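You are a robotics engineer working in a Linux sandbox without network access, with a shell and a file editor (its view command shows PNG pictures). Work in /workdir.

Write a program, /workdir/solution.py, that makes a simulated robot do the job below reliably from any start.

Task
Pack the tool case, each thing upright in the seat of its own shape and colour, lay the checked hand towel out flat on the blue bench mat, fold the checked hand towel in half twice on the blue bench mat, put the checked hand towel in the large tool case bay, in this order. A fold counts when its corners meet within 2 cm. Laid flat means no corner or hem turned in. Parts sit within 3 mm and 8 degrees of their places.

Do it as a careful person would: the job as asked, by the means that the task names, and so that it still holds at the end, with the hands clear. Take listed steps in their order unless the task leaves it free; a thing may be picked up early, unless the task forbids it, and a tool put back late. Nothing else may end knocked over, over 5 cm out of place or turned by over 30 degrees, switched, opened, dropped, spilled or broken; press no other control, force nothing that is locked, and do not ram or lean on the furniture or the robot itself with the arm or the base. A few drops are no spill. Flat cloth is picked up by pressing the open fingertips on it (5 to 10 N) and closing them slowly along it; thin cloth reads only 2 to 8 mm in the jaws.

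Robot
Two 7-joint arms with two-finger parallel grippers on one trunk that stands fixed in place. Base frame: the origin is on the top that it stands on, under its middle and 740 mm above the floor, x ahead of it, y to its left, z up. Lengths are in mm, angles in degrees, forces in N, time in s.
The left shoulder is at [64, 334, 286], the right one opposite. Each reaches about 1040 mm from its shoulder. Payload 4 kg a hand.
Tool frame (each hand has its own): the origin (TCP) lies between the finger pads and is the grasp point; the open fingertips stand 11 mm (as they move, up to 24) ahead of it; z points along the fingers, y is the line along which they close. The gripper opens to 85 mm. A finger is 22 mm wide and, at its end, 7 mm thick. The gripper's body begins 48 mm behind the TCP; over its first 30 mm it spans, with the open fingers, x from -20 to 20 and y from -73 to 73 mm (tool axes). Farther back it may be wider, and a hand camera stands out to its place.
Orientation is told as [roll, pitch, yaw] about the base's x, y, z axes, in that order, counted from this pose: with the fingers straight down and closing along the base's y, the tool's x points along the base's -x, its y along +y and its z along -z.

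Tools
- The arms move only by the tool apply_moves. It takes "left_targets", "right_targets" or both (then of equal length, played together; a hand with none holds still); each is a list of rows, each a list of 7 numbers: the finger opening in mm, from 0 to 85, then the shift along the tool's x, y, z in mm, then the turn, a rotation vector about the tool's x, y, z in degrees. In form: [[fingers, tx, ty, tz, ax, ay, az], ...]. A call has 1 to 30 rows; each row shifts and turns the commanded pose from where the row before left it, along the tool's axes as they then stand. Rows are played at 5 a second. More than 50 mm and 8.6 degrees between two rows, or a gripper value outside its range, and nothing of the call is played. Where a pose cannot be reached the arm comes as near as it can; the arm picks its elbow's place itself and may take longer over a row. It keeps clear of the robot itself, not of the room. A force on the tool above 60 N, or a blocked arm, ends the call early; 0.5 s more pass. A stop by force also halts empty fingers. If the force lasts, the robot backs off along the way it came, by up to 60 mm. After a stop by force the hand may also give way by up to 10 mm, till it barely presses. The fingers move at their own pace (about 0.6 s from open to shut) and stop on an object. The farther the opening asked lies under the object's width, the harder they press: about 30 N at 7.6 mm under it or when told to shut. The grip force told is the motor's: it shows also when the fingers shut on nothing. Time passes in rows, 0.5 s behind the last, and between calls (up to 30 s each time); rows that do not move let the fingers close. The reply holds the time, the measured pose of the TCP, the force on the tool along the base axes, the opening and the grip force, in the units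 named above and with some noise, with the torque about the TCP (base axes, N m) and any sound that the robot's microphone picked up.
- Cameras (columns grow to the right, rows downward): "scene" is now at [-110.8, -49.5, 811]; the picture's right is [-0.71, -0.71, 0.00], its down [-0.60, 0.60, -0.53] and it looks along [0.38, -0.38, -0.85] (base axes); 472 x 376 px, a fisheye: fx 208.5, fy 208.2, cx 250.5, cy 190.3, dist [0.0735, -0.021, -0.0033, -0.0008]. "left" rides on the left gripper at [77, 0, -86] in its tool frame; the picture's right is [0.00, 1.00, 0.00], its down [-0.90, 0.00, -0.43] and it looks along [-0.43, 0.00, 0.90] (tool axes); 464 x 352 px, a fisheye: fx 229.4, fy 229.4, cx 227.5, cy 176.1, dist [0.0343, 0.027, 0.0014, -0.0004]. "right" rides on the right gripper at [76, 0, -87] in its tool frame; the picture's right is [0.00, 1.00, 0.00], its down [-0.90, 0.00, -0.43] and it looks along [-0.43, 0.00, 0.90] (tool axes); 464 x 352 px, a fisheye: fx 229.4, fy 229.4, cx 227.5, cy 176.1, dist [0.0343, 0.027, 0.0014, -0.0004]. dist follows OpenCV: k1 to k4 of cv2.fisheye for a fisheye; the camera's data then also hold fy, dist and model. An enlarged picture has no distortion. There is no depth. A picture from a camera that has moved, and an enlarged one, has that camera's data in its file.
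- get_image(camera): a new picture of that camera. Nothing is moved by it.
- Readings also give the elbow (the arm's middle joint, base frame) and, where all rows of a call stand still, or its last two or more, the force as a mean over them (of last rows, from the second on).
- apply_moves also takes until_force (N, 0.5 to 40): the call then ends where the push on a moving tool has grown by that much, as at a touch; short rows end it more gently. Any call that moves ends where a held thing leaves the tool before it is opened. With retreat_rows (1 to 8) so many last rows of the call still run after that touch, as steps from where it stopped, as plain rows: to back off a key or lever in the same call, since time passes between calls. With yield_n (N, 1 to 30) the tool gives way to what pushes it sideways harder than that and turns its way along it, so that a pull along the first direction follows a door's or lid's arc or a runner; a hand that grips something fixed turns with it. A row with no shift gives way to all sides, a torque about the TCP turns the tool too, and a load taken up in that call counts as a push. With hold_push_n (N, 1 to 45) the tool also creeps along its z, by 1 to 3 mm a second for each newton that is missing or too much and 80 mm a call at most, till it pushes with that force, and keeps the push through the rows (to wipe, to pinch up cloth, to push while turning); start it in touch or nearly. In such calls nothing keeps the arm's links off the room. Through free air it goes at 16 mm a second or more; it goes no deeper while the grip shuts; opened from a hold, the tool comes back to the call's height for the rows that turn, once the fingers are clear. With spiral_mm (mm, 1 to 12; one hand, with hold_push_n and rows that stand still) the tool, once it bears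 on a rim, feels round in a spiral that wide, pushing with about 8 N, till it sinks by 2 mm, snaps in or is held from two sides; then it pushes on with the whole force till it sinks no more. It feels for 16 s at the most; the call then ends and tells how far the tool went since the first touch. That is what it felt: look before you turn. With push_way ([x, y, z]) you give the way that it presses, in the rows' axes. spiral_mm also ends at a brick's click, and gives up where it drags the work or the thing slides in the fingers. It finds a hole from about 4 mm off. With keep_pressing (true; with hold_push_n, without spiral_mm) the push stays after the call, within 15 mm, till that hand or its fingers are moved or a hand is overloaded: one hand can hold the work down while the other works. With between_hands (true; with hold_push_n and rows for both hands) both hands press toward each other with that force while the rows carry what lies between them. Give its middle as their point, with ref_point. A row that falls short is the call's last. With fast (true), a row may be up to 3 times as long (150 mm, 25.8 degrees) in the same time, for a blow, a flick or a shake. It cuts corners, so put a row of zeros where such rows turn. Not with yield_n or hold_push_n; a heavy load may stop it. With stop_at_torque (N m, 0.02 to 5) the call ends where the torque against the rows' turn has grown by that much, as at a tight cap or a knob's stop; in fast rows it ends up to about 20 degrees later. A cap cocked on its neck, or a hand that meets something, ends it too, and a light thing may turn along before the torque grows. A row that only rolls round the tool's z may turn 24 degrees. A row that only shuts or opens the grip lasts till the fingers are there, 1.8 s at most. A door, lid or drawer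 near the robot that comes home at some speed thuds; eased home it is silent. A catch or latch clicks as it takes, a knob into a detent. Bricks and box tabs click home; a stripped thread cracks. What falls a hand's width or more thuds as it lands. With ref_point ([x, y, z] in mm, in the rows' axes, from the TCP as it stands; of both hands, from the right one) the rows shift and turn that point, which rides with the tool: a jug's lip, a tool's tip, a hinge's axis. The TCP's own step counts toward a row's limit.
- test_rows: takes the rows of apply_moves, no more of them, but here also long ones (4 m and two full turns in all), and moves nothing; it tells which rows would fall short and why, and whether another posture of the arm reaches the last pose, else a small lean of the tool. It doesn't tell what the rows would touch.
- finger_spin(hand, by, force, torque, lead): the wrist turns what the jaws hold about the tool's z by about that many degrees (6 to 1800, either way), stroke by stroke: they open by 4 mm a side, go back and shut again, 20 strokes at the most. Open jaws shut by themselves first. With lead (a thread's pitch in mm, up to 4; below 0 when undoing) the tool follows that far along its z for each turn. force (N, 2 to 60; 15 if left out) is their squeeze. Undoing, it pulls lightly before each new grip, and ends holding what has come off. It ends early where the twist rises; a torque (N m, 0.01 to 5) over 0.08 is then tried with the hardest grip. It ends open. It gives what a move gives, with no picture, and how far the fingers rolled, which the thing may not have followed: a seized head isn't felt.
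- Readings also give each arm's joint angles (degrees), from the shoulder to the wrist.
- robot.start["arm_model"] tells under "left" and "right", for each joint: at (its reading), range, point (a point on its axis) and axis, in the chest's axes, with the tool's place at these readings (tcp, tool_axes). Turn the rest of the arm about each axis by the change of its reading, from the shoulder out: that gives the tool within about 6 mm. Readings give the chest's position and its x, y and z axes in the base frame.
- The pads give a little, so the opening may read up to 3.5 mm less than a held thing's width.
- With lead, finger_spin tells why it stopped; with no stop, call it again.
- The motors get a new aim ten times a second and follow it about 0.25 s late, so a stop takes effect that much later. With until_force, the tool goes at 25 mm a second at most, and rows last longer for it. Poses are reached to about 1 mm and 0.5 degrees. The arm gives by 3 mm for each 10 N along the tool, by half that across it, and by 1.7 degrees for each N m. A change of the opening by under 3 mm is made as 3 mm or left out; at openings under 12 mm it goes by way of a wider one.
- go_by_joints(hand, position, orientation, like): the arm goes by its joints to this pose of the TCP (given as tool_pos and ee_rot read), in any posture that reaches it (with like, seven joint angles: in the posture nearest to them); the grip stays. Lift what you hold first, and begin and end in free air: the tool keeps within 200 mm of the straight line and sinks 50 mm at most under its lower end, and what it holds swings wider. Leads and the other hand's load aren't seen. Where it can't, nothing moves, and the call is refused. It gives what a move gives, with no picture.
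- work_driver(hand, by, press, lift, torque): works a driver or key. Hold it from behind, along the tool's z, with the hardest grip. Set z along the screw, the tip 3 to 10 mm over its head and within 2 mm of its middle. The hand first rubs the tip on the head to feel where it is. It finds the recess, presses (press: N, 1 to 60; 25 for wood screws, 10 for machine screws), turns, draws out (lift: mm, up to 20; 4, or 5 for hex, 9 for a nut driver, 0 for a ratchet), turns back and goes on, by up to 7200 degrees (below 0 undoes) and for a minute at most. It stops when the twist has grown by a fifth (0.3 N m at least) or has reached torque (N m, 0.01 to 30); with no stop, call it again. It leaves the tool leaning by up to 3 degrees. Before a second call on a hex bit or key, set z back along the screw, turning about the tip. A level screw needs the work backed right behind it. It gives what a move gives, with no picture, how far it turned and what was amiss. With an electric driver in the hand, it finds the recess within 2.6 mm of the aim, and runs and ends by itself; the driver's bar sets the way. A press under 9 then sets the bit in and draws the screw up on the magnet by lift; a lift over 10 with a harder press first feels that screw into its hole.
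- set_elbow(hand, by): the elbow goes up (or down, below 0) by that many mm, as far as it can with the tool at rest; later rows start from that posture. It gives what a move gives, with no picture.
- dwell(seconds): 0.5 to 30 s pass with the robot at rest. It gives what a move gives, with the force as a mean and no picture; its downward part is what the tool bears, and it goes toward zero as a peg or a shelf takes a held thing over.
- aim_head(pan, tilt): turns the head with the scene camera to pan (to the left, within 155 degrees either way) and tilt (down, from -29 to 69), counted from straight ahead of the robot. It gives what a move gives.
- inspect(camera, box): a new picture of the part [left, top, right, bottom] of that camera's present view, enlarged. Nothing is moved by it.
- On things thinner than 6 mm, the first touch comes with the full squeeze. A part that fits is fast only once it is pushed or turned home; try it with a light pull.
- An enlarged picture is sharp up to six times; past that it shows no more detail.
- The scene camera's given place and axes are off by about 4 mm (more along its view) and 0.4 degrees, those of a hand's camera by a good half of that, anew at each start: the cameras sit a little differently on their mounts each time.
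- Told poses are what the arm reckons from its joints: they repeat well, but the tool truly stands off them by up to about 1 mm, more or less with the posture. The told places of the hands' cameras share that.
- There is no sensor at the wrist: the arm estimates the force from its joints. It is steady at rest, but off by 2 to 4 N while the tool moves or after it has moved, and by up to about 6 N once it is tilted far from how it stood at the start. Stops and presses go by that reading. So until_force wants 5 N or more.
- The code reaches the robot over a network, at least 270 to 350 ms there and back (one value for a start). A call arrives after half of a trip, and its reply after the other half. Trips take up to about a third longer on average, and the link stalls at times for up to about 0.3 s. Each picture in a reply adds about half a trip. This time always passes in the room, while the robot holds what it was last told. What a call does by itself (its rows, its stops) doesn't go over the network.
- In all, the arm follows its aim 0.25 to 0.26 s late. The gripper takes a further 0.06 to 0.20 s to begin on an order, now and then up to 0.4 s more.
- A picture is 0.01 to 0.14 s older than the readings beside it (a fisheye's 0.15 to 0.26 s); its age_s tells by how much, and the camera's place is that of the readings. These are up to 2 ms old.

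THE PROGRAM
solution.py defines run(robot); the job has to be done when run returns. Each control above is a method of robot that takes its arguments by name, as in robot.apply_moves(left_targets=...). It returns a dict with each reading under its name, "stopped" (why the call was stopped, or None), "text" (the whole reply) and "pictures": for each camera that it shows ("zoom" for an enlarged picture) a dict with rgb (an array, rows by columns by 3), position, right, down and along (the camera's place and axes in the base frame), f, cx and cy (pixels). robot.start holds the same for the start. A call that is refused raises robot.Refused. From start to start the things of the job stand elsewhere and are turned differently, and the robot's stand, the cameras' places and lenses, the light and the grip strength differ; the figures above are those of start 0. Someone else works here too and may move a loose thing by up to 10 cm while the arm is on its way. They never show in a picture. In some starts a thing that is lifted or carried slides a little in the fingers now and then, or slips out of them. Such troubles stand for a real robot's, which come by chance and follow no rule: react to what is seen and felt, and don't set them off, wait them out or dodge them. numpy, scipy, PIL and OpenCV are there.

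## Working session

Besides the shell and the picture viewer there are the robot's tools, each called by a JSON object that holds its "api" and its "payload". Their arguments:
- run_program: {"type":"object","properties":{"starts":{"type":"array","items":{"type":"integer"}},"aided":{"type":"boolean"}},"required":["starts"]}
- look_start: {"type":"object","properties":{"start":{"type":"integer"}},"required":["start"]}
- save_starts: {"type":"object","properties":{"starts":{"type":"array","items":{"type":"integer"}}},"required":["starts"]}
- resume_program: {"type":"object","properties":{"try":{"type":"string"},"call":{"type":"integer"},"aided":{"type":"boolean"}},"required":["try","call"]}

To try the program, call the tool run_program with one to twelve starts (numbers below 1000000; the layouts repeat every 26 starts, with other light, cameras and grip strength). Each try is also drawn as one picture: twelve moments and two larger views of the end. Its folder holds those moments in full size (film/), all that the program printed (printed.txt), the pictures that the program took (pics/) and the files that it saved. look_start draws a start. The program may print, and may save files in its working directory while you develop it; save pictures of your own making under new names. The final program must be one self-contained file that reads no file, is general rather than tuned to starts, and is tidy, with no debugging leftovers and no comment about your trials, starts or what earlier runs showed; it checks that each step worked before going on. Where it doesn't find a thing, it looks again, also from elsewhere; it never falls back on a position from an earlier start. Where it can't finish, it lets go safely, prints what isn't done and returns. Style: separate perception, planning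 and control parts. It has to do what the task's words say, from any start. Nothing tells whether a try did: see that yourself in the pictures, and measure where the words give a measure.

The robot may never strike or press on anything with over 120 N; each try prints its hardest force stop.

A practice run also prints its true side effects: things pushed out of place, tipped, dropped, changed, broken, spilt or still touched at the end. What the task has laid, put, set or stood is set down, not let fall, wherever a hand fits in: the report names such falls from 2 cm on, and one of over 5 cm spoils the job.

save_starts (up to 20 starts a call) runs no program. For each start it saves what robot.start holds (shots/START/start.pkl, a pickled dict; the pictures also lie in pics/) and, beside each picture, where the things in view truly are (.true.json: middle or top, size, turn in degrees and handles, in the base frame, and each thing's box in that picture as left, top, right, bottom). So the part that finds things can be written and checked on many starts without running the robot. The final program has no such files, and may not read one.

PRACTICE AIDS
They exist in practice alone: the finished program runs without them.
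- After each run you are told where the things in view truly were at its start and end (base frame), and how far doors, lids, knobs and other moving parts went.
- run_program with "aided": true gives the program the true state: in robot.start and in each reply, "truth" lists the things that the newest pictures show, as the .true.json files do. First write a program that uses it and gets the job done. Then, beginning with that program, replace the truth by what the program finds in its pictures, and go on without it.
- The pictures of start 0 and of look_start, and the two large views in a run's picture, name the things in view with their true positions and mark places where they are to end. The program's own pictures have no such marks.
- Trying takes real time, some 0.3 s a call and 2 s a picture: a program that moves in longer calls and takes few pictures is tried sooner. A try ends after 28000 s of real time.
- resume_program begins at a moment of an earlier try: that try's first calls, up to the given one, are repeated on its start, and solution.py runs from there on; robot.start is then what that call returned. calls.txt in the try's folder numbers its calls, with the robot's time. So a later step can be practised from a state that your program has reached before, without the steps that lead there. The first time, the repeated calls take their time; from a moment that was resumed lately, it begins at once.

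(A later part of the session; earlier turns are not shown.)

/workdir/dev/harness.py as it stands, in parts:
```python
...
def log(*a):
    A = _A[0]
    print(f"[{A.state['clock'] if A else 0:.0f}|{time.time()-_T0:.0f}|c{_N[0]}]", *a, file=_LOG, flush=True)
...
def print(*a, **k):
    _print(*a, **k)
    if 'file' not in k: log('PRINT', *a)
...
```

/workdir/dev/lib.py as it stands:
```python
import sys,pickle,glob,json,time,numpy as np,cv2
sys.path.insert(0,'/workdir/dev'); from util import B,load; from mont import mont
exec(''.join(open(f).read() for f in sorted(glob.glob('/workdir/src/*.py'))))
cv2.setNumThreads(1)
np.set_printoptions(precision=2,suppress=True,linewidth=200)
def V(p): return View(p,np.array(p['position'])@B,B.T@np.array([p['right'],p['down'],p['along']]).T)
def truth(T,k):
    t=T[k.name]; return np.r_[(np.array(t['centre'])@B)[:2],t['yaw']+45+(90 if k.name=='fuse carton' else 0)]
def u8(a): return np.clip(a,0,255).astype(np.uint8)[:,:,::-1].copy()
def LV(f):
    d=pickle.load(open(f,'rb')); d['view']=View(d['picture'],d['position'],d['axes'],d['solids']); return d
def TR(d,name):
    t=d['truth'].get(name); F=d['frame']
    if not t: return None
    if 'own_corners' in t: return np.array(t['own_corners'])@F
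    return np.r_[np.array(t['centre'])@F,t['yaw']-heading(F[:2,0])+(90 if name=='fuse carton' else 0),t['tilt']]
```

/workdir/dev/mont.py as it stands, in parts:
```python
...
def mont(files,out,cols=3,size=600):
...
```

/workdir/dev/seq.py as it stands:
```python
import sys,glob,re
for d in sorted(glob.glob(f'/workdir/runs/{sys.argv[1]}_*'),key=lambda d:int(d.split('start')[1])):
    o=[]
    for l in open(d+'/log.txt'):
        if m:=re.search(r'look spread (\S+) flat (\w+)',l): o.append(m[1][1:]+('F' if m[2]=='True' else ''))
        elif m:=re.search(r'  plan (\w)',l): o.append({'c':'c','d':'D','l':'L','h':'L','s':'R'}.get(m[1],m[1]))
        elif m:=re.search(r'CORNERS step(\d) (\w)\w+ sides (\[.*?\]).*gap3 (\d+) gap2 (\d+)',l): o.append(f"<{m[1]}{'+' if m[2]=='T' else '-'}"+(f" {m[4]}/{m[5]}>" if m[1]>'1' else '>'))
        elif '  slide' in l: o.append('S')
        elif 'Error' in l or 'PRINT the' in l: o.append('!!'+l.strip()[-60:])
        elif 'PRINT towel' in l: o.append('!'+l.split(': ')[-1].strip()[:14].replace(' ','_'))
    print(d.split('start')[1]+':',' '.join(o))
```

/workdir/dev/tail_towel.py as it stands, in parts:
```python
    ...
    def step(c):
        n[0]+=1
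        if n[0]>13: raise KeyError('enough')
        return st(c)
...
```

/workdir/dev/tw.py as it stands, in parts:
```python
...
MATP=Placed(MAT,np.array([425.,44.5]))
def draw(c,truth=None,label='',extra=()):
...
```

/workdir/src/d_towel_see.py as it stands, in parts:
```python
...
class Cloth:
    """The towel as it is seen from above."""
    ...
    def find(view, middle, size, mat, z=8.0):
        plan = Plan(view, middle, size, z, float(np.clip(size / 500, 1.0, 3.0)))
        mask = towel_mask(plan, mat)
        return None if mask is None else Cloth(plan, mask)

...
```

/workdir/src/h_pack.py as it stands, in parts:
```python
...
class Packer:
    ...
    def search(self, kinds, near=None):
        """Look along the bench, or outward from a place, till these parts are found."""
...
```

View /workdir/view/a.png

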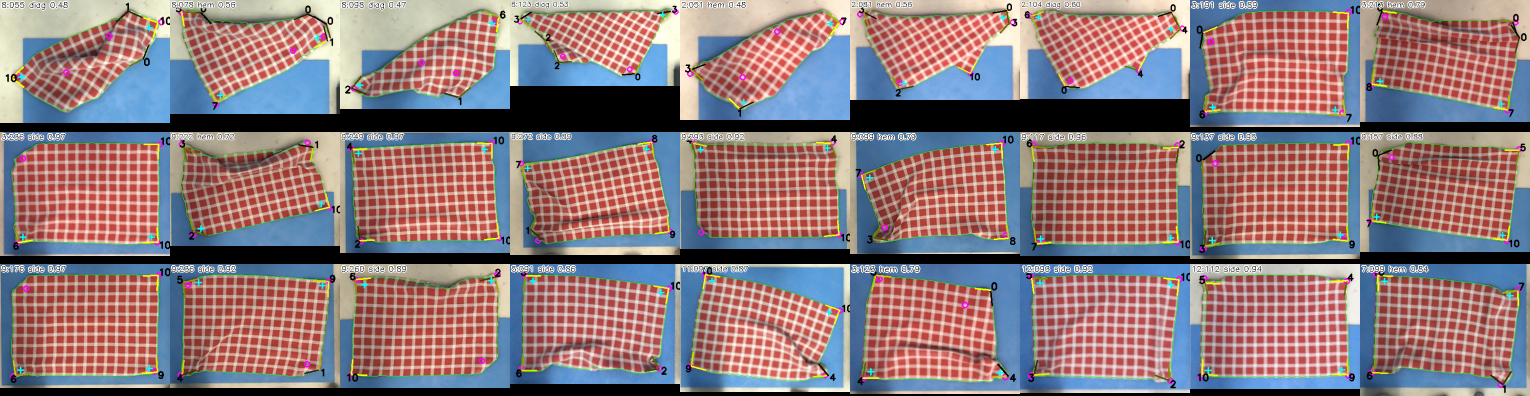

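{"api": "run_program", "payload": {"starts": [0,1,2,3,4,5,6,7,8,9,10,11], "aided": true}}

```text
start 0: the program ran to its end; ended at 605 s after 317 calls; force stops 0; side effects: none; picture: runs/098_start0/film.png
truly, at the start (base frame, mm): solder reel middle [179.0, -442.0, 15.0], turned -141.0 degrees; signal finder middle [254.0, -512.0, 17.0], turned 32.0 degrees; flux tin middle [318.0, -644.0, 11.0], turned -67.0 degrees; aerial splitter middle [394.0, -606.0, 14.0], turned -60.0 degrees; fuse carton middle [450.0, -668.0, 12.0], turned -24.0 degrees; tape roll middle [467.0, -747.0, 10.0], turned -41.0 degrees; meter battery middle [501.0, -810.0, 9.0], turned -27.0 degrees; power adaptor middle [587.0, -825.0, 23.0], turned 40.0 degrees; checked hand towel middle [729.0, -229.0, 20.0], its own corners [[720.0, -305.0, 1.0], [607.0, -207.0, 2.0], [681.0, -145.0, 23.0], [842.0, -226.0, 1.0]], 26% lying open; blue bench mat top [332.0, -269.0, 3.0], turned -45.0 degrees; large tool case bay top [552.0, -530.0, 5.0], turned -45.0 degrees
truly, at the end (base frame, mm): solder reel middle [179.0, -442.0, 15.0], turned -141.0 degrees; signal finder middle [254.0, -512.0, 17.0], turned 32.0 degrees; flux tin middle [318.0, -644.0, 11.0], turned -67.0 degrees; aerial splitter middle [394.0, -606.0, 14.0], turned -60.0 degrees; fuse carton middle [450.0, -668.0, 12.0], turned -24.0 degrees; tape roll middle [467.0, -747.0, 10.0], turned -41.0 degrees; meter battery middle [501.0, -810.0, 9.0], turned -27.0 degrees; power adaptor middle [587.0, -825.0, 23.0], turned 40.0 degrees; checked hand towel middle [317.0, -300.0, 10.0], its own corners [[393.0, -479.0, 15.0], [390.0, -485.0, 6.0], [108.0, -216.0, 8.0], [309.0, -129.0, 9.0]], 57%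 lying open; blue bench mat top [332.0, -269.0, 3.0], turned -45.0 degrees; large tool case bay top [552.0, -530.0, 5.0], turned -45.0 degrees
towel, to be laid flat: the fingers hold no cloth
towel, to be laid flat: the fingers hold no cloth
towel, to be folded once: the fingers hold no cloth
'enough'
0 14

start 1: the program ran to its end; ended at 594 s after 311 calls; force stops 0; side effects: none; picture: runs/098_start1/film.png
truly, at the start (base frame, mm): solder reel middle [183.0, -431.0, 15.0], turned -160.0 degrees; signal finder middle [272.0, -546.0, 17.0], turned 46.0 degrees; flux tin middle [234.0, -493.0, 11.0], turned 138.0 degrees; aerial splitter middle [393.0, -630.0, 14.0], turned 12.0 degrees; fuse carton middle [331.0, -584.0, 12.0], turned 70.0 degrees; tape roll middle [453.0, -687.0, 10.0], turned -71.0 degrees; meter battery middle [506.0, -786.0, 9.0], turned 42.0 degrees; power adaptor middle [582.0, -822.0, 23.0], turned 143.0 degrees; checked hand towel middle [736.0, -272.0, 18.0], its own corners [[732.0, -341.0, 1.0], [607.0, -272.0, 2.0], [673.0, -214.0, 22.0], [891.0, -256.0, 25.0]], 31% lying open; blue bench mat top [332.0, -269.0, 3.0], turned -45.0 degrees; large tool case bay top [552.0, -530.0, 5.0], turned -45.0 degrees; tool case middle [605.0, -583.0, 18.0], turned -45.0 degrees
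truly, at the end (base frame, mm): solder reel middle [183.0, -431.0, 15.0], turned -160.0 degrees; signal finder middle [272.0, -546.0, 17.0], turned 46.0 degrees; flux tin middle [234.0, -493.0, 11.0], turned 138.0 degrees; aerial splitter middle [393.0, -630.0, 14.0], turned 12.0 degrees; fuse carton middle [331.0, -584.0, 12.0], turned 70.0 degrees; tape roll middle [453.0, -687.0, 10.0], turned -71.0 degrees; meter battery middle [506.0, -786.0, 9.0], turned 42.0 degrees; power adaptor middle [582.0, -822.0, 23.0], turned 143.0 degrees; checked hand towel middle [341.0, -277.0, 7.0], its own corners [[579.0, -313.0, 7.0], [390.0, -489.0, 4.0], [125.0, -219.0, 14.0], [284.0, -111.0, 8.0]], 89% lying open; blue bench mat top [332.0, -269.0, 3.0], turned -45.0 degrees; large tool case bay top [552.0, -530.0, 5.0], turned -45.0 degrees
'enough'
0 14

start 2: the program ran to its end; ended at 624 s after 317 calls; force stops 0; side effects: none; picture: runs/098_start2/film.png
truly, at the start (base frame, mm): solder reel middle [227.0, -470.0, 15.0], turned -146.0 degrees; signal finder middle [272.0, -550.0, 17.0], turned 72.0 degrees; flux tin middle [182.0, -400.0, 11.0], turned -103.0 degrees; aerial splitter middle [335.0, -629.0, 14.0], turned -76.0 degrees; fuse carton middle [445.0, -650.0, 12.0], turned -127.0 degrees; tape roll middle [431.0, -732.0, 10.0], turned -99.0 degrees; meter battery middle [526.0, -777.0, 9.0], turned -133.0 degrees; power adaptor middle [566.0, -833.0, 23.0], turned -47.0 degrees; checked hand towel middle [669.0, -272.0, 19.0], its own corners [[649.0, -323.0, 1.0], [561.0, -227.0, 2.0], [594.0, -211.0, 1.0], [771.0, -286.0, 1.0]], 21% lying open; blue bench mat top [332.0, -269.0, 3.0], turned -45.0 degrees; large tool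 case bay top [552.0, -530.0, 5.0], turned -45.0 degrees
truly, at the end (base frame, mm): solder reel middle [227.0, -470.0, 15.0], turned -146.0 degrees; flux tin middle [182.0, -400.0, 11.0], turned -103.0 degrees; aerial splitter middle [335.0, -629.0, 14.0], turned -76.0 degrees; fuse carton middle [445.0, -650.0, 12.0], turned -127.0 degrees; tape roll middle [431.0, -732.0, 10.0], turned -99.0 degrees; meter battery middle [526.0, -777.0, 9.0], turned -133.0 degrees; power adaptor middle [566.0, -833.0, 23.0], turned -47.0 degrees; checked hand towel middle [494.0, -127.0, 6.0], its own corners [[679.0, -263.0, 5.0], [551.0, -257.0, 4.0], [354.0, 79.0, 10.0], [318.0, -159.0, 25.0]], 60% lying open; blue bench mat top [332.0, -269.0, 3.0], turned -45.0 degrees; large tool case bay top [552.0, -530.0, 5.0], turned -45.0 degrees
towel, to be laid flat: a move was stopped: stopped in row 4 (right hand): the held thing left the tool; the commanded pose is now the measured one
'enough'
0 14

start 3: the program ran to its end; ended at 572 s after 303 calls; force stops 0; side effects: none; picture: runs/098_start3/film.png
truly, at the start (base frame, mm): solder reel middle [172.0, -413.0, 15.0], turned -13.0 degrees; signal finder middle [259.0, -521.0, 17.0], turned 127.0 degrees; flux tin middle [306.0, -597.0, 11.0], turned 53.0 degrees; aerial splitter middle [379.0, -615.0, 14.0], turned -105.0 degrees; fuse carton middle [410.0, -684.0, 12.0], turned -62.0 degrees; tape roll middle [449.0, -745.0, 10.0], turned -56.0 degrees; meter battery middle [540.0, -761.0, 9.0], turned 41.0 degrees; power adaptor middle [590.0, -827.0, 23.0], turned 50.0 degrees; checked hand towel middle [703.0, -238.0, 23.0], its own corners [[706.0, -314.0, 1.0], [574.0, -245.0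, 2.0], [639.0, -192.0, 8.0], [803.0, -220.0, 1.0]], 23% lying open; blue bench mat top [332.0, -269.0, 3.0], turned -45.0 degrees; large tool case bay top [552.0, -530.0, 5.0], turned -45.0 degrees; tool case middle [605.0, -583.0, 18.0], turned -45.0 degrees
truly, at the end (base frame, mm): solder reel middle [172.0, -413.0, 15.0], turned -13.0 degrees; signal finder middle [259.0, -521.0, 17.0], turned 127.0 degrees; flux tin middle [306.0, -597.0, 11.0], turned 53.0 degrees; aerial splitter middle [379.0, -615.0, 14.0], turned -105.0 degrees; fuse carton middle [410.0, -684.0, 12.0], turned -62.0 degrees; tape roll middle [449.0, -745.0, 10.0], turned -56.0 degrees; meter battery middle [540.0, -761.0, 9.0], turned 41.0 degrees; power adaptor middle [590.0, -827.0, 23.0], turned 50.0 degrees; checked hand towel middle [378.0, -185.0, 13.0], its own corners [[444.0, -221.0, 4.0], [592.0, -255.0, 1.0], [360.0, -192.0, 4.0], [178.0, -81.0, 1.0]], 50% lying open; blue bench mat top [332.0, -269.0, 3.0], turned -45.0 degrees; large tool case bay top [552.0, -530.0, 5.0], turned -45.0 degrees
towel, to be laid flat: the fingers hold no cloth
towel, to be folded once: the fingers hold no cloth
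'enough'
0 14

start 4: the program ran to its end; ended at 478 s after 241 calls; force stops 0; side effects: none; picture: runs/098_start4/film.png
truly, at the start (base frame, mm): solder reel middle [238.0, -555.0, 15.0], turned 25.0 degrees; signal finder middle [226.0, -458.0, 17.0], turned 139.0 degrees; flux tin middle [379.0, -594.0, 11.0], turned 162.0 degrees; aerial splitter middle [161.0, -483.0, 14.0], turned 138.0 degrees; fuse carton middle [413.0, -667.0, 12.0], turned 30.0 degrees; tape roll middle [446.0, -738.0, 10.0], turned -50.0 degrees; meter battery middle [519.0, -757.0, 9.0], turned 53.0 degrees; power adaptor middle [572.0, -847.0, 23.0], turned 123.0 degrees; checked hand towel middle [736.0, -211.0, 25.0], its own corners [[736.0, -271.0, 1.0], [607.0, -192.0, 2.0], [699.0, -164.0, 23.0], [861.0, -225.0, 52.0]], 21% lying open; blue bench mat top [332.0, -269.0, 3.0], turned -45.0 degrees; large tool case bay top [552.0, -530.0, 5.0], turned -45.0 degrees
truly, at the end (base frame, mm): solder reel middle [238.0, -555.0, 15.0], turned 25.0 degrees; signal finder middle [226.0, -458.0, 17.0], turned 139.0 degrees; flux tin middle [379.0, -594.0, 11.0], turned 162.0 degrees; aerial splitter middle [161.0, -483.0, 14.0], turned 138.0 degrees; fuse carton middle [413.0, -667.0, 12.0], turned 30.0 degrees; tape roll middle [446.0, -738.0, 10.0], turned -50.0 degrees; meter battery middle [519.0, -757.0, 9.0], turned 53.0 degrees; power adaptor middle [572.0, -847.0, 23.0], turned 123.0 degrees; checked hand towel middle [550.0, -521.0, 10.0], its own corners [[436.0, -535.0, 11.0], [455.0, -526.0, 25.0], [432.0, -537.0, 6.0], [437.0, -537.0, 8.0]], 26% lying open; blue bench mat top [332.0, -269.0, 3.0], turned -45.0 degrees; large tool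 case bay top [552.0, -530.0, 5.0], turned -45.0 degrees; tool case middle [605.0, -583.0, 18.0], turned -45.0 degrees
towel, to be folded once: the fingers hold no cloth
4 10

start 5: the program ran to its end; ended at 604 s after 298 calls; force stops 0; side effects: none; picture: runs/098_start5/film.png
truly, at the start (base frame, mm): solder reel middle [184.0, -495.0, 15.0], turned 69.0 degrees; signal finder middle [256.0, -540.0, 17.0], turned 43.0 degrees; flux tin middle [287.0, -605.0, 11.0], turned -20.0 degrees; aerial splitter middle [351.0, -658.0, 14.0], turned 45.0 degrees; fuse carton middle [383.0, -687.0, 12.0], turned 138.0 degrees; tape roll middle [455.0, -695.0, 10.0], turned -132.0 degrees; meter battery middle [491.0, -750.0, 9.0], turned 70.0 degrees; power adaptor middle [558.0, -808.0, 23.0], turned 44.0 degrees; checked hand towel middle [696.0, -190.0, 22.0], its own corners [[689.0, -255.0, 1.0], [564.0, -183.0, 2.0], [660.0, -127.0, 1.0], [811.0, -204.0, 1.0]], 27% lying open; blue bench mat top [332.0, -269.0, 3.0], turned -45.0 degrees; large tool case bay top [552.0, -530.0, 5.0], turned -45.0 degrees
truly, at the end (base frame, mm): solder reel middle [184.0, -495.0, 15.0], turned 69.0 degrees; signal finder middle [256.0, -540.0, 17.0], turned 43.0 degrees; flux tin middle [287.0, -605.0, 11.0], turned -20.0 degrees; aerial splitter middle [351.0, -658.0, 14.0], turned 45.0 degrees; fuse carton middle [383.0, -687.0, 12.0], turned 138.0 degrees; tape roll middle [455.0, -695.0, 10.0], turned -132.0 degrees; meter battery middle [491.0, -750.0, 9.0], turned 70.0 degrees; power adaptor middle [558.0, -808.0, 23.0], turned 44.0 degrees; checked hand towel middle [358.0, -185.0, 11.0], its own corners [[283.0, -153.0, 4.0],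 [151.0, -82.0, 1.0], [464.0, -292.0, 4.0], [557.0, -290.0, 22.0]], 60% lying open; blue bench mat top [332.0, -269.0, 3.0], turned -45.0 degrees; large tool case bay top [552.0, -530.0, 5.0], turned -45.0 degrees
'enough'
0 14

start 6: the program ran to its end; ended at 565 s after 294 calls; force stops 0; side effects: none; picture: runs/098_start6/film.png
truly, at the start (base frame, mm): solder reel middle [230.0, -521.0, 15.0], turned -146.0 degrees; signal finder middle [157.0, -435.0, 17.0], turned 116.0 degrees; flux tin middle [323.0, -541.0, 11.0], turned -148.0 degrees; aerial splitter middle [346.0, -647.0, 14.0], turned -172.0 degrees; fuse carton middle [433.0, -668.0, 12.0], turned -70.0 degrees; tape roll middle [268.0, -584.0, 10.0], turned 142.0 degrees; meter battery middle [470.0, -744.0, 9.0], turned 11.0 degrees; power adaptor middle [559.0, -823.0, 23.0], turned -30.0 degrees; checked hand towel middle [657.0, -214.0, 22.0], its own corners [[667.0, -289.0, 1.0], [530.0, -219.0, 2.0], [620.0, -153.0, 10.0], [711.0, -300.0, 17.0]], 25% lying open; blue bench mat top [332.0, -269.0, 3.0], turned -45.0 degrees; large tool case bay top [552.0, -530.0, 5.0], turned -45.0 degrees; tool case middle [605.0, -583.0, 18.0], turned -45.0 degrees
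truly, at the end (base frame, mm): solder reel middle [230.0, -521.0, 15.0], turned -146.0 degrees; signal finder middle [157.0, -435.0, 17.0], turned 116.0 degrees; flux tin middle [323.0, -541.0, 11.0], turned -148.0 degrees; aerial splitter middle [346.0, -647.0, 14.0], turned -172.0 degrees; fuse carton middle [433.0, -668.0, 12.0], turned -70.0 degrees; tape roll middle [268.0, -584.0, 10.0], turned 142.0 degrees; meter battery middle [470.0, -744.0, 9.0], turned 11.0 degrees; power adaptor middle [559.0, -823.0, 23.0], turned -30.0 degrees; checked hand towel middle [344.0, -257.0, 4.0], its own corners [[581.0, -300.0, 4.0], [386.0, -493.0, 4.0], [109.0, -212.0, 4.0], [307.0, -23.0, 4.0]], 100% lying open; blue bench mat top [332.0, -269.0, 3.0], turned -45.0 degrees; large tool case bay top [552.0, -530.0, 5.0], turned -45.0 degrees
towel, to be laid flat: the fingers hold no cloth
'enough'
1 14

start 7: the program ran to its end; ended at 617 s after 306 calls; force stops 0; side effects: none; picture: runs/098_start7/film.png
truly, at the start (base frame, mm): solder reel middle [269.0, -480.0, 15.0], turned -136.0 degrees; signal finder middle [169.0, -443.0, 17.0], turned 62.0 degrees; flux tin middle [335.0, -571.0, 11.0], turned 112.0 degrees; aerial splitter middle [393.0, -614.0, 14.0], turned 162.0 degrees; fuse carton middle [249.0, -544.0, 12.0], turned 48.0 degrees; tape roll middle [420.0, -700.0, 10.0], turned -11.0 degrees; meter battery middle [503.0, -800.0, 9.0], turned 165.0 degrees; power adaptor middle [588.0, -827.0, 23.0], turned 51.0 degrees; checked hand towel middle [713.0, -225.0, 22.0], its own corners [[693.0, -289.0, 1.0], [576.0, -203.0, 2.0], [685.0, -142.0, 8.0], [827.0, -214.0, 1.0]], 27% lying open; blue bench mat top [332.0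, -269.0, 3.0], turned -45.0 degrees; large tool case bay top [552.0, -530.0, 5.0], turned -45.0 degrees; tool case middle [605.0, -583.0, 18.0], turned -45.0 degrees
truly, at the end (base frame, mm): signal finder middle [169.0, -443.0, 17.0], turned 62.0 degrees; flux tin middle [335.0, -571.0, 11.0], turned 112.0 degrees; aerial splitter middle [393.0, -614.0, 14.0], turned 162.0 degrees; tape roll middle [420.0, -700.0, 10.0], turned -11.0 degrees; meter battery middle [503.0, -800.0, 9.0], turned 165.0 degrees; power adaptor middle [588.0, -827.0, 23.0], turned 51.0 degrees; checked hand towel middle [469.0, -123.0, 6.0], its own corners [[681.0, -248.0, 1.0], [413.0, -286.0, 9.0], [352.0, 62.0, 2.0], [324.0, -138.0, 15.0]], 58% lying open; blue bench mat top [332.0, -269.0, 3.0], turned -45.0 degrees; large tool case bay top [552.0, -530.0, 5.0], turned -45.0 degrees
towel, to be laid flat: the fingers hold no cloth
towel, to be laid flat: the fingers hold no cloth
'enough'
0 14

start 8: the program ran to its end; ended at 593 s after 307 calls; force stops 0; side effects: none; picture: runs/098_start8/film.png
truly, at the start (base frame, mm): solder reel middle [190.0, -445.0, 15.0], turned 143.0 degrees; signal finder middle [274.0, -539.0, 17.0], turned 69.0 degrees; flux tin middle [335.0, -586.0, 11.0], turned -45.0 degrees; aerial splitter middle [362.0, -642.0, 14.0], turned 67.0 degrees; fuse carton middle [428.0, -658.0, 12.0], turned -45.0 degrees; tape roll middle [467.0, -718.0, 10.0], turned -152.0 degrees; meter battery middle [534.0, -756.0, 9.0], turned 83.0 degrees; power adaptor middle [570.0, -815.0, 23.0], turned 37.0 degrees; checked hand towel middle [683.0, -213.0, 17.0], its own corners [[677.0, -291.0, 1.0], [551.0, -204.0, 2.0],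 [622.0, -146.0, 10.0], [797.0, -165.0, -3.0]], 30% lying open; blue bench mat top [332.0, -269.0, 3.0], turned -45.0 degrees; large tool case bay top [552.0, -530.0, 5.0], turned -45.0 degrees; tool case middle [605.0, -583.0, 18.0], turned -45.0 degrees
truly, at the end (base frame, mm): solder reel middle [190.0, -445.0, 15.0], turned 143.0 degrees; signal finder middle [274.0, -539.0, 17.0], turned 69.0 degrees; flux tin middle [335.0, -586.0, 11.0], turned -45.0 degrees; aerial splitter middle [362.0, -642.0, 14.0], turned 67.0 degrees; fuse carton middle [428.0, -658.0, 12.0], turned -45.0 degrees; tape roll middle [467.0, -718.0, 10.0], turned -152.0 degrees; meter battery middle [534.0, -756.0, 9.0], turned 83.0 degrees; power adaptor middle [570.0, -815.0, 23.0], turned 37.0 degrees; checked hand towel middle [334.0, -264.0, 4.0], its own corners [[378.0, -499.0, 5.0], [566.0, -305.0, 4.0], [290.0, -26.0, 4.0], [103.0, -223.0, 5.0]], 99% lying open; blue bench mat top [332.0, -269.0, 3.0], turned -45.0 degrees; large tool case bay top [552.0, -530.0, 5.0], turned -45.0 degrees
'enough'
1 14

start 9: the program ran to its end; ended at 391 s after 196 calls; force stops 0; side effects: none; picture: runs/098_start9/film.png
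truly, at the start (base frame, mm): solder reel middle [288.0, -554.0, 15.0], turned 153.0 degrees; signal finder middle [223.0, -499.0, 17.0], turned 45.0 degrees; flux tin middle [353.0, -568.0, 11.0], turned -50.0 degrees; aerial splitter middle [374.0, -643.0, 14.0], turned 58.0 degrees; fuse carton middle [423.0, -674.0, 12.0], turned -42.0 degrees; tape roll middle [443.0, -748.0, 10.0], turned -129.0 degrees; meter battery middle [543.0, -766.0, 9.0], turned -58.0 degrees; power adaptor middle [571.0, -840.0, 23.0], turned 57.0 degrees; checked hand towel middle [658.0, -225.0, 24.0], its own corners [[665.0, -280.0, 1.0], [540.0, -219.0, 2.0], [615.0, -164.0, 42.0], [785.0, -229.0, 1.0]], 21% lying open; blue bench mat top [332.0, -269.0, 3.0], turned -45.0 degrees; large tool case bay top [552.0, -530.0, 5.0], turned -45.0 degrees; tool case middle [605.0, -583.0, 18.0], turned -45.0 degrees
truly, at the end (base frame, mm): solder reel middle [288.0, -554.0, 15.0], turned 153.0 degrees; signal finder middle [223.0, -499.0, 17.0], turned 45.0 degrees; flux tin middle [353.0, -568.0, 11.0], turned -50.0 degrees; aerial splitter middle [374.0, -643.0, 14.0], turned 58.0 degrees; fuse carton middle [423.0, -674.0, 12.0], turned -42.0 degrees; tape roll middle [443.0, -748.0, 10.0], turned -129.0 degrees; meter battery middle [543.0, -766.0, 9.0], turned -58.0 degrees; power adaptor middle [571.0, -840.0, 23.0], turned 57.0 degrees; checked hand towel middle [561.0, -521.0, 11.0], its own corners [[448.0, -543.0, 7.0], [456.0, -550.0, 10.0], [449.0, -538.0, 10.0], [452.0, -537.0, 12.0]], 25% lying open; blue bench mat top [332.0, -269.0, 3.0], turned -45.0 degrees; large tool case bay top [552.0, -530.0, 5.0], turned -45.0 degrees; tool case middle [605.0, -583.0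, 18.0], turned -45.0 degrees
towel, to be laid flat: the fingers hold no cloth
towel, to be folded once: the fingers hold no cloth
4 8

start 10: the program ran to its end; ended at 603 s after 315 calls; force stops 0; side effects: none; picture: runs/098_start10/film.png
truly, at the start (base frame, mm): solder reel middle [204.0, -430.0, 15.0], turned 37.0 degrees; signal finder middle [255.0, -528.0, 17.0], turned 34.0 degrees; flux tin middle [347.0, -566.0, 11.0], turned -24.0 degrees; aerial splitter middle [331.0, -660.0, 14.0], turned -132.0 degrees; fuse carton middle [392.0, -722.0, 12.0], turned 119.0 degrees; tape roll middle [486.0, -718.0, 10.0], turned 55.0 degrees; meter battery middle [437.0, -632.0, 9.0], turned 139.0 degrees; power adaptor middle [558.0, -804.0, 23.0], turned 163.0 degrees; checked hand towel middle [674.0, -198.0, 19.0], its own corners [[642.0, -291.0, 3.0], [530.0, -177.0, 2.0], [631.0, -108.0, 1.0], [776.0, -199.0, 3.0]], 30% lying open; blue bench mat top [332.0, -269.0, 3.0], turned -45.0 degrees; large tool case bay top [552.0, -530.0, 5.0], turned -45.0 degrees
truly, at the end (base frame, mm): solder reel middle [204.0, -430.0, 15.0], turned 37.0 degrees; signal finder middle [255.0, -528.0, 17.0], turned 34.0 degrees; flux tin middle [347.0, -566.0, 11.0], turned -24.0 degrees; aerial splitter middle [331.0, -660.0, 14.0], turned -132.0 degrees; fuse carton middle [392.0, -722.0, 12.0], turned 119.0 degrees; tape roll middle [486.0, -718.0, 10.0], turned 55.0 degrees; meter battery middle [437.0, -632.0, 9.0], turned 139.0 degrees; power adaptor middle [558.0, -804.0, 23.0], turned 163.0 degrees; checked hand towel middle [338.0, -260.0, 5.0], its own corners [[288.0, -27.0, 4.0], [106.0, -222.0, 9.0], [387.0, -488.0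, 4.0], [545.0, -306.0, 27.0]], 97% lying open; blue bench mat top [332.0, -269.0, 3.0], turned -45.0 degrees; large tool case bay top [552.0, -530.0, 5.0], turned -45.0 degrees
'enough'
0 14

start 11: the program ran to its end; ended at 643 s after 310 calls; force stops 0; side effects: none; picture: runs/098_start11/film.png
truly, at the start (base frame, mm): solder reel middle [158.0, -398.0, 15.0], turned -87.0 degrees; signal finder middle [244.0, -496.0, 17.0], turned -146.0 degrees; flux tin middle [294.0, -593.0, 11.0], turned 87.0 degrees; aerial splitter middle [350.0, -663.0, 14.0], turned 175.0 degrees; fuse carton middle [446.0, -667.0, 12.0], turned -23.0 degrees; tape roll middle [405.0, -725.0, 10.0], turned 139.0 degrees; meter battery middle [503.0, -777.0, 9.0], turned 119.0 degrees; power adaptor middle [574.0, -813.0, 23.0], turned 135.0 degrees; checked hand towel middle [736.0, -216.0, 22.0], its own corners [[737.0, -274.0, 1.0], [608.0, -202.0, 2.0], [688.0, -162.0, 14.0], [854.0, -257.0, 23.0]], 22% lying open; blue bench mat top [332.0, -269.0, 3.0], turned -45.0 degrees; large tool case bay top [552.0, -530.0, 5.0], turned -45.0 degrees
truly, at the end (base frame, mm): solder reel middle [158.0, -398.0, 15.0], turned -87.0 degrees; signal finder middle [244.0, -496.0, 17.0], turned -146.0 degrees; flux tin middle [294.0, -593.0, 11.0], turned 87.0 degrees; aerial splitter middle [350.0, -663.0, 14.0], turned 175.0 degrees; fuse carton middle [446.0, -667.0, 12.0], turned -23.0 degrees; tape roll middle [405.0, -725.0, 10.0], turned 139.0 degrees; meter battery middle [503.0, -777.0, 9.0], turned 119.0 degrees; power adaptor middle [574.0, -813.0, 23.0], turned 135.0 degrees; checked hand towel middle [370.0, -175.0, 9.0], its own corners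 [[149.0, -93.0, 16.0], [337.0, -105.0, 4.0], [596.0, -228.0, 1.0], [381.0, -327.0, 17.0]], 67% lying open; blue bench mat top [332.0, -269.0, 3.0], turned -45.0 degrees; large tool case bay top [552.0, -530.0, 5.0], turned -45.0 degrees
'enough'
0 14
```

```bash
cd /workdir; python3 dev/seq.py 098 | cut -c1-400
```

```text
0: .26 c .43 D .57 L !the_fingers_ho .57 L !the_fingers_ho .37 c .45 L .66 L .97F <1+> !the_fingers_ho .96 R .96 S .01F <1+> .51 <2- 16/16> L .49 L .56
1: .29 c .50 D .56 L .86 R .88 S .99F <1+> .50 <2- 13/13> L .98F <1+> .50 <2+ 9/9> .28 <3- 63/63> <2- 63/63> c .40 c .56 D .53 L .87
2: .20 c .56 D .46 L .94 R !the_held_thing .84 R .97 R .96F S .00F <1+> .51 <2+ 24/23> .27 <3+ 45/45> .24 <4- 31/27> <3- 31/27> c .33 c .48 D .57
3: .22 c .51 D !the_fingers_ho .51 D .56 L .96 R .91 S .00F <1+> .51 <2+ 20/20> .30 <3- 40/40> <2- 40/40> c .61 D .56 L .97F <1+> !the_fingers_ho .46 c .50
4: .23 c .36 c .65 D .54 L .97F <1+> !the_fingers_ho .92 R .96F S .00F <1+> .50 <2+ 19/18> .27 <3+ 21/15> .24 <4+ 32/25>
5: .27 c .50 D .56 L .95 R .96F S .98F <1+> .50 <2+ 8/8> .29 <3- 11/11> <2- 11/11> c .21 c .41 c .46 c .43 c .44 c .60
6: .24 c !the_fingers_ho .24 c .58 D .54 L .94 R .97F S .00F <1+> .51 <2+ 21/21> .29 <3- 56/56> <2- 56/56> c .56 D .51 L .95 R .94 S .01F <1+>
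7: .26 c .52 D .56 L .93 R !the_fingers_ho .96F <1+> .50 <2+ 16/16> .27 <3- 64/64> <2- 64/64> c .38 c .43 c !the_fingers_ho .43 c .30 c .47 c .47 D .55
8: .28 c .45 D .55 L .43 D .54 L .40 L .43 c .44 D .55 L .79 L .97F S .99F <1+> .50 <2- 14/11> L .99F <1+>
9: .21 c !the_fingers_ho .21 c .59 D .54 L .94F <1+> !the_fingers_ho .95F <1+> .51 <2+ 10/9> .26 <3+ 23/23> .23 <4+ 14/14>
10: .29 c .41 c .47 c .37 D .53 L .62 L .97 R .95 S .00 R .99 R .99 L .99 R .99 R .98
11: .22 c .28 c .41 D .57 L .96 R .90 S .99F <1+> .51 <2+ 13/13> .29 <3- 14/13> <2- 14/13> c .42 c .42 c .32 c .27 c .66
```

```bash
cd /workdir; cat > dev/folds.py <<'EOF'
import sys,glob,re
for d in sorted(glob.glob(f'/workdir/runs/{sys.argv[1]}_*'),key=lambda d:int(d.split('start')[1])):
    st=0; last=None
    for l in open(d+'/log.txt'):
        c=re.search(r'\|c(\d+)\]',l); c=c[1] if c else ''
        if m:=re.search(r'CORNERS step(\d) (\w)\w+ sides (\[.*?\]) (\[\[.*\]\]) gap3 (\d+) gap2 (\d+) open (\S+) top (\S+)',l):
            if last==c: continue
            last=c; st=int(m[1]) if m[2]=='T' else 0
            print(d.split('start')[1],'c'+c,m[1]+m[2],m[3].replace(' ',''),m[4].replace(' ',''),*( [m[5],m[6]] if m[1]>'1' else []),'top',m[8][:-2])
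        elif st and 'PINCHED' in l: print('     pinch',re.findall(r'\((\S+), \S+\)',l.split('] [')[1]),end=' ')
        elif st and 'sighted' in l: print('  edge',re.sub(' +',' ',l.split('sighted')[1].strip()),end='')
        elif st and 'PRINT' in l: print('!',l.split(': ')[-1].strip()[:30]); st=0
EOF
python3 dev/folds.py 098
```

```text
0 c193 1T [377,275,393,264] [[617,184,4],[612,-81,4],[228,-67,30],[225,188,4]] top 30
  edge <fold_lengthwise left [[617, 184, 4], [612, -81, 4], [228, -67, 30], [225, 188, 4]] open 0.96 top 30.0  edge [231.9 63.2]  edge <fold_lengthwise right [[617, 184, 4], [612, -81, 4], [228, -67, 30], [225, 188, 4]] open 0.96 top 30.0  edge [615.9 54.7]     pinch ['0.0', '1.5'] ! the fingers hold no cloth
0 c248 1T [391,276,392,273] [[625,196,4],[625,-77,4],[229,-75,7],[241,200,4]] top 12
  edge <fold_lengthwise left [[625, 196, 4], [625, -77, 4], [229, -75, 7], [241, 200, 4]] open 1.0 top 12.0  edge [235.2 62.9]  edge <fold_lengthwise right [[625, 196, 4], [625, -77, 4], [229, -75, 7], [241, 200, 4]] open 1.0 top 12.0  edge [624.7 60.4]     pinch ['2.5', '3.5'] 0 c272 2F [397,135,399,138] [[621,94,7],[622,81,4],[226,66,11],[229,82,10]] 16 16 top 23
1 c133 1T [384,273,387,274] [[224,-72,4],[232,200,4],[622,193,4],[619,-77,4]] top 10
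  edge <fold_lengthwise left [[224, -72, 4], [232, 200, 4], [622, 193, 4], [619, -77, 4]] open 0.99 top 10.0  edge [226.9 64.2]  edge <fold_lengthwise right [[224, -72, 4], [232, 200, 4], [622, 193, 4], [619, -77, 4]] open 0.99 top 10.0  edge [618.6 59.2]     pinch ['2.7', '2.7'] 1 c157 2F [395,135,399,138] [[239,53,8],[241,61,8],[634,96,8],[635,83,6]] 13 13 top 37
1 c179 1T [378,273,391,270] [[235,-84,4],[229,185,4],[625,183,4],[619,-84,4]] top 14
  edge <fold_lengthwise left [[235, -84, 4], [229, 185, 4], [625, 183, 4], [619, -84, 4]] open 0.99 top 14.0  edge [228.7 55. ]  edge <fold_lengthwise right [[235, -84, 4], [229, 185, 4], [625, 183, 4], [619, -84, 4]] open 0.99 top 14.0  edge [617.8 51. ]     pinch ['2.7', '2.0'] 1 c204 2T [394,136,395,136] [[228,57,7],[234,64,6],[625,55,6],[625,50,4]] 9 9 top 27
  edge <fold_across right [[228, 57, 7], [234, 64, 6], [625, 55, 6], [625, 50, 4]] open 0.51 top 27.0  edge [426.1 45.7]     pinch ['2.7', '2.7'] 1 c229 3F [229,152,202,131] [[421,68,9],[455,121,4],[460,114,7],[431,73,9]] 63 63 top 33
2 c190 1T [389,276,388,275] [[624,206,4],[628,-67,4],[231,-73,4],[230,200,4]] top 11
  edge <fold_lengthwise left [[624, 206, 4], [628, -67, 4], [231, -73, 4], [230, 200, 4]] open 1.0 top 11.0  edge [229.2 62.2]  edge <fold_lengthwise right [[624, 206, 4], [628, -67, 4], [231, -73, 4], [230, 200, 4]] open 1.0 top 11.0  edge [626.8 67.7]     pinch ['2.5', '4.8'] 2 c214 2T [393,139,399,137] [[618,65,4],[620,59,4],[222,68,4],[223,92,7]] 24 23 top 31
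  edge <fold_across right [[618, 65, 4], [620, 59, 4], [222, 68, 4], [223, 92, 7]] open 0.5 top 31.0  edge [420.4 58.6]     pinch ['3.5', '5.2'] 2 c239 3T [214,141,203,140] [[443,77,6],[430,62,4],[420,58,4],[425,102,4]] 45 45 top 35
  edge <stow right [[443, 77, 6], [430, 62, 4], [420, 58, 4], [425, 102, 4]] open 0.27 top 35.0  edge [234.8 103.6]     pinch ['11.2'] 2 c257 4F [134,194,134,190] [[696,-75,13],[693,-58,11],[679,-54,28],[690,-73,6]] 31 27 top 44
3 c161 1T [388,274,391,275] [[223,-72,4],[224,196,4],[617,200,4],[616,-72,4]] top 12
  edge <fold_lengthwise left [[223, -72, 4], [224, 196, 4], [617, 200, 4], [616, -72, 4]] open 1.0 top 12.0  edge [222.9 63.1]  edge <fold_lengthwise right [[223, -72, 4], [224, 196, 4], [617, 200, 4], [616, -72, 4]] open 1.0 top 12.0  edge [617.5 63.4]     pinch ['2.4', '2.4'] 3 c181 2T [391,135,402,139] [[232,68,4],[231,88,7],[627,95,8],[623,79,4]] 20 20 top 35
  edge <fold_across right [[232, 68, 4], [231, 88, 7], [627, 95, 8], [623, 79, 4]] open 0.49 top 35.0  edge [426.7 67.1]     pinch ['3.2', '2.4'] 3 c201 3F [202,169,223,135] [[425,58,5],[434,152,4],[465,126,7],[427,66,5]] 40 40 top 34
3 c263 1T [380,266,392,273] [[620,190,4],[619,-58,4],[233,-67,4],[226,185,4]] top 21
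  edge <fold_lengthwise left [[620, 190, 4], [619, -58, 4], [233, -67, 4], [226, 185, 4]] open 0.95 top 21.0  edge [228.2 57.8]  edge <fold_lengthwise right [[620, 190, 4], [619, -58, 4], [233, -67, 4], [226, 185, 4]] open 0.95 top 21.0  edge [617.6 58.8]     pinch ['1.9', '1.6'] ! the fingers hold no cloth
4 c120 1T [375,272,394,269] [[629,186,7],[605,-79,18],[236,-79,14],[233,190,4]] top 20
  edge <fold_lengthwise left [[629, 186, 7], [605, -79, 18], [236, -79, 14], [233, 190, 4]] open 0.96 top 20.0  edge [232.1 58.4]  edge <fold_lengthwise right [[629, 186, 7], [605, -79, 18], [236, -79, 14], [233, 190, 4]] open 0.96 top 20.0  edge [621.9 54.2]     pinch ['1.4', '2.4'] ! the fingers hold no cloth
4 c175 1T [387,275,389,274] [[628,200,4],[618,-67,16],[231,-72,9],[234,199,4]] top 16
  edge <fold_lengthwise left [[628, 200, 4], [618, -67, 16], [231, -72, 9], [234, 199, 4]] open 1.0 top 16.0  edge [234.4 62.6]  edge <fold_lengthwise right [[628, 200, 4], [618, -67, 16], [231, -72, 9], [234, 199, 4]] open 1.0 top 16.0  edge [624.3 65.7]     pinch ['3.1', '2.4'] 4 c199 2T [393,141,403,132] [[617,61,4],[608,59,17],[219,78,11],[223,96,5]] 19 18 top 31
  edge <fold_across right [[617, 61, 4], [608, 59, 17], [219, 78, 11], [223, 96, 5]] open 0.5 top 31.0  edge [418.6 61.8]     pinch ['4.1', '6.8'] 4 c223 3T [204,139,204,139] [[436,67,5],[425,69,21],[423,66,4],[433,78,4]] 21 15 top 25
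  edge <stow right [[436, 67, 5], [425, 69, 21], [423, 66, 4], [433, 78, 4]] open 0.26 top 25.0  edge [234.3 118.5]     pinch ['13.6'] 4 c241 4T [130,195,135,195] [[687,-69,11],[694,-49,25],[685,-73,6],[689,-70,8]] 32 25 top 32
! [477|863|c241] PRINT 4 10
5 c137 1T [382,272,389,271] [[230,-75,4],[220,196,4],[610,202,4],[618,-71,4]] top 12
  edge <fold_lengthwise left [[230, -75, 4], [220, 196, 4], [610, 202, 4], [618, -71, 4]] open 1.0 top 12.0  edge [223. 63.6]  edge <fold_lengthwise right [[230, -75, 4], [220, 196, 4], [610, 202, 4], [618, -71, 4]] open 1.0 top 12.0  edge [612.8 66. ]     pinch ['3.2', '2.3'] 5 c161 2T [390,137,393,137] [[233,60,6],[228,67,4],[619,67,4],[622,60,4]] 8 8 top 18
  edge <fold_across right [[233, 60, 6], [228, 67, 4], [619, 67, 4], [622, 60, 4]] open 0.52 top 18.0  edge [425.5 59.6]     pinch ['7.2', '7.2'] 5 c186 3F [194,176,230,130] [[421,66,4],[466,153,4],[471,153,5],[432,69,4]] 11 11 top 34
6 c145 1T [389,274,392,275] [[227,-72,4],[231,195,4],[623,195,4],[621,-79,4]] top 11
  edge <fold_lengthwise left [[227, -72, 4], [231, 195, 4], [623, 195, 4], [621, -79, 4]] open 1.0 top 11.0  edge [228.8 63.1]  edge <fold_lengthwise right [[227, -72, 4], [231, 195, 4], [623, 195, 4], [621, -79, 4]] open 1.0 top 11.0  edge [623.2 60. ]     pinch ['2.8', '2.3'] 6 c169 2T [397,138,393,137] [[229,68,4],[228,89,4],[623,59,4],[626,52,4]] 21 21 top 32
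  edge <fold_across right [[229, 68, 4], [228, 89, 4], [623, 59, 4], [626, 52, 4]] open 0.51 top 32.0  edge [427.8 53.1]     pinch ['6.0', '3.9'] 6 c194 3F [220,157,205,134] [[422,69,4],[434,168,4],[466,126,4],[439,76,4]] 56 56 top 34
6 c294 1T [392,275,392,272] [[623,198,4],[621,-77,4],[227,-73,4],[234,200,4]] top 12
! [564|920|c294] PRINT 'enough'
7 c118 1T [390,261,383,268] [[218,-56,4],[249,207,5],[635,151,5],[603,-88,4]] top 20
  edge <fold_lengthwise left [[218, -56, 4], [249, 207, 5], [635, 151, 5], [603, -88, 4]] open 0.96 top 20.0  edge [230.6 77.1]  edge <fold_lengthwise right [[218, -56, 4], [249, 207, 5], [635, 151, 5], [603, -88, 4]] open 0.96 top 20.0  edge [621.1 24.5]     pinch ['2.7', '3.1'] 7 c142 2T [389,134,402,137] [[241,52,5],[238,56,4],[632,97,4],[630,81,4]] 16 16 top 35
  edge <fold_across right [[241, 52, 5], [238, 56, 4], [632, 97, 4], [630, 81, 4]] open 0.5 top 35.0  edge [435.3 58.4]     pinch ['3.1', '6.1'] 7 c167 3F [214,134,220,137] [[423,77,4],[451,113,4],[461,136,6],[426,82,4]] 64 64 top 37
8 c265 1T [385,274,388,272] [[622,-73,4],[613,201,4],[223,200,4],[235,-72,11]] top 14
  edge <fold_lengthwise left [[622, -73, 4], [613, 201, 4], [223, 200, 4], [235, -72, 11]] open 1.0 top 14.0  edge [230.9 63.7]  edge <fold_lengthwise right [[622, -73, 4], [613, 201, 4], [223, 200, 4], [235, -72, 11]] open 1.0 top 14.0  edge [621.7 67.1]     pinch ['2.2', '2.2'] 8 c285 2F [392,139,390,136] [[615,54,11],[611,59,9],[216,93,5],[224,85,13]] 14 11 top 29
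8 c307 1T [387,271,388,275] [[620,-86,5],[616,184,4],[224,187,4],[230,-85,5]] top 15
! [592|1012|c307] PRINT 'enough'
9 c108 1T [375,267,385,265] [[239,-66,4],[234,187,6],[628,177,4],[609,-73,4]] top 22
  edge <fold_lengthwise left [[239, -66, 4], [234, 187, 6], [628, 177, 4], [609, -73, 4]] open 0.93 top 22.0  edge [236.6 62. ]  edge <fold_lengthwise right [[239, -66, 4], [234, 187, 6], [628, 177, 4], [609, -73, 4]] open 0.93 top 22.0  edge [616.4 51.4]     pinch ['0.6', '0.3'] ! the fingers hold no cloth
9 c130 1T [394,254,381,270] [[227,-68,4],[242,191,7],[630,166,4],[619,-82,6]] top 18
  edge <fold_lengthwise left [[227, -68, 4], [242, 191, 7], [630, 166, 4], [619, -82, 6]] open 0.94 top 18.0  edge [235.4 62.9]  edge <fold_lengthwise right [[227, -68, 4], [242, 191, 7], [630, 166, 4], [619, -82, 6]] open 0.94 top 18.0  edge [620.9 41.9]     pinch ['2.9', '2.6'] 9 c154 2T [396,138,397,136] [[229,57,4],[229,64,4],[623,70,6],[625,61,4]] 10 9 top 21
  edge <fold_across right [[229, 57, 4], [229, 64, 4], [623, 70, 6], [625, 61, 4]] open 0.52 top 21.0  edge [426.8 53.7]     pinch ['3.5', '4.5'] 9 c178 3T [200,139,201,140] [[418,59,6],[432,78,6],[432,68,9],[432,63,9]] 23 23 top 28
  edge <stow right [[418, 59, 6], [432, 78, 6], [432, 68, 9], [432, 63, 9]] open 0.26 top 28.0  edge [235.1 115.8]     pinch ['8.3'] 9 c196 4T [130,191,131,191] [[701,-63,7],[712,-62,10],[698,-59,10],[700,-56,12]] 14 14 top 30
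! [390|758|c196] PRINT 4 8
11 c165 1T [388,275,388,272] [[628,198,9],[625,-74,5],[230,-73,4],[241,193,23]] top 23
  edge <fold_lengthwise left [[628, 198, 9], [625, -74, 5], [230, -73, 4], [241, 193, 23]] open 1.0 top 23.0  edge [235. 62.6]  edge <fold_lengthwise right [[628, 198, 9], [625, -74, 5], [230, -73, 4], [241, 193, 23]] open 1.0 top 23.0  edge [627.7 64.2]     pinch ['3.2', '2.9'] 11 c189 2T [398,139,393,137] [[619,63,6],[616,57,7],[219,79,4],[223,91,4]] 13 13 top 29
  edge <fold_across right [[619, 63, 6], [616, 57, 7], [219, 79, 4], [223, 91, 4]] open 0.52 top 29.0  edge [420.5 63.3]     pinch ['4.0', '2.5'] 11 c213 3F [215,160,205,134] [[469,136,7],[431,69,5],[429,67,4],[464,149,4]] 14 13 top 34
```

```bash
cd /workdir/dev; cat > cv.py <<'EOF'
# cv.py cols size run start:call ... : the look at this call, plain
from tw import *
ims=[]
for a in sys.argv[4:]:
    s,c=a.split(':'); d=LV(f'/workdir/runs/{sys.argv[3]}_start{s}/views/{int(c):04d}.pkl'); _,mid,rad=d['args'][:3]
    c=Cloth.find(d['view'],mid,2*rad+80,MATP); c.tips=[]; ims.append(draw(c,TR(d,'checked hand towel'),a))
mont(ims,'/workdir/view/a.png',int(sys.argv[1]),int(sys.argv[2]))
EOF
python3 cv.py 6 300 098 0:272 1:157 1:204 2:214 3:181 5:161 6:169 7:142 8:285 11:189 4:199 9:154 1:229 2:239 3:201 5:186 6:194 7:167 11:213 9:178 4:223 2:257 4:241 9:196
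```

```text
(no output)
```

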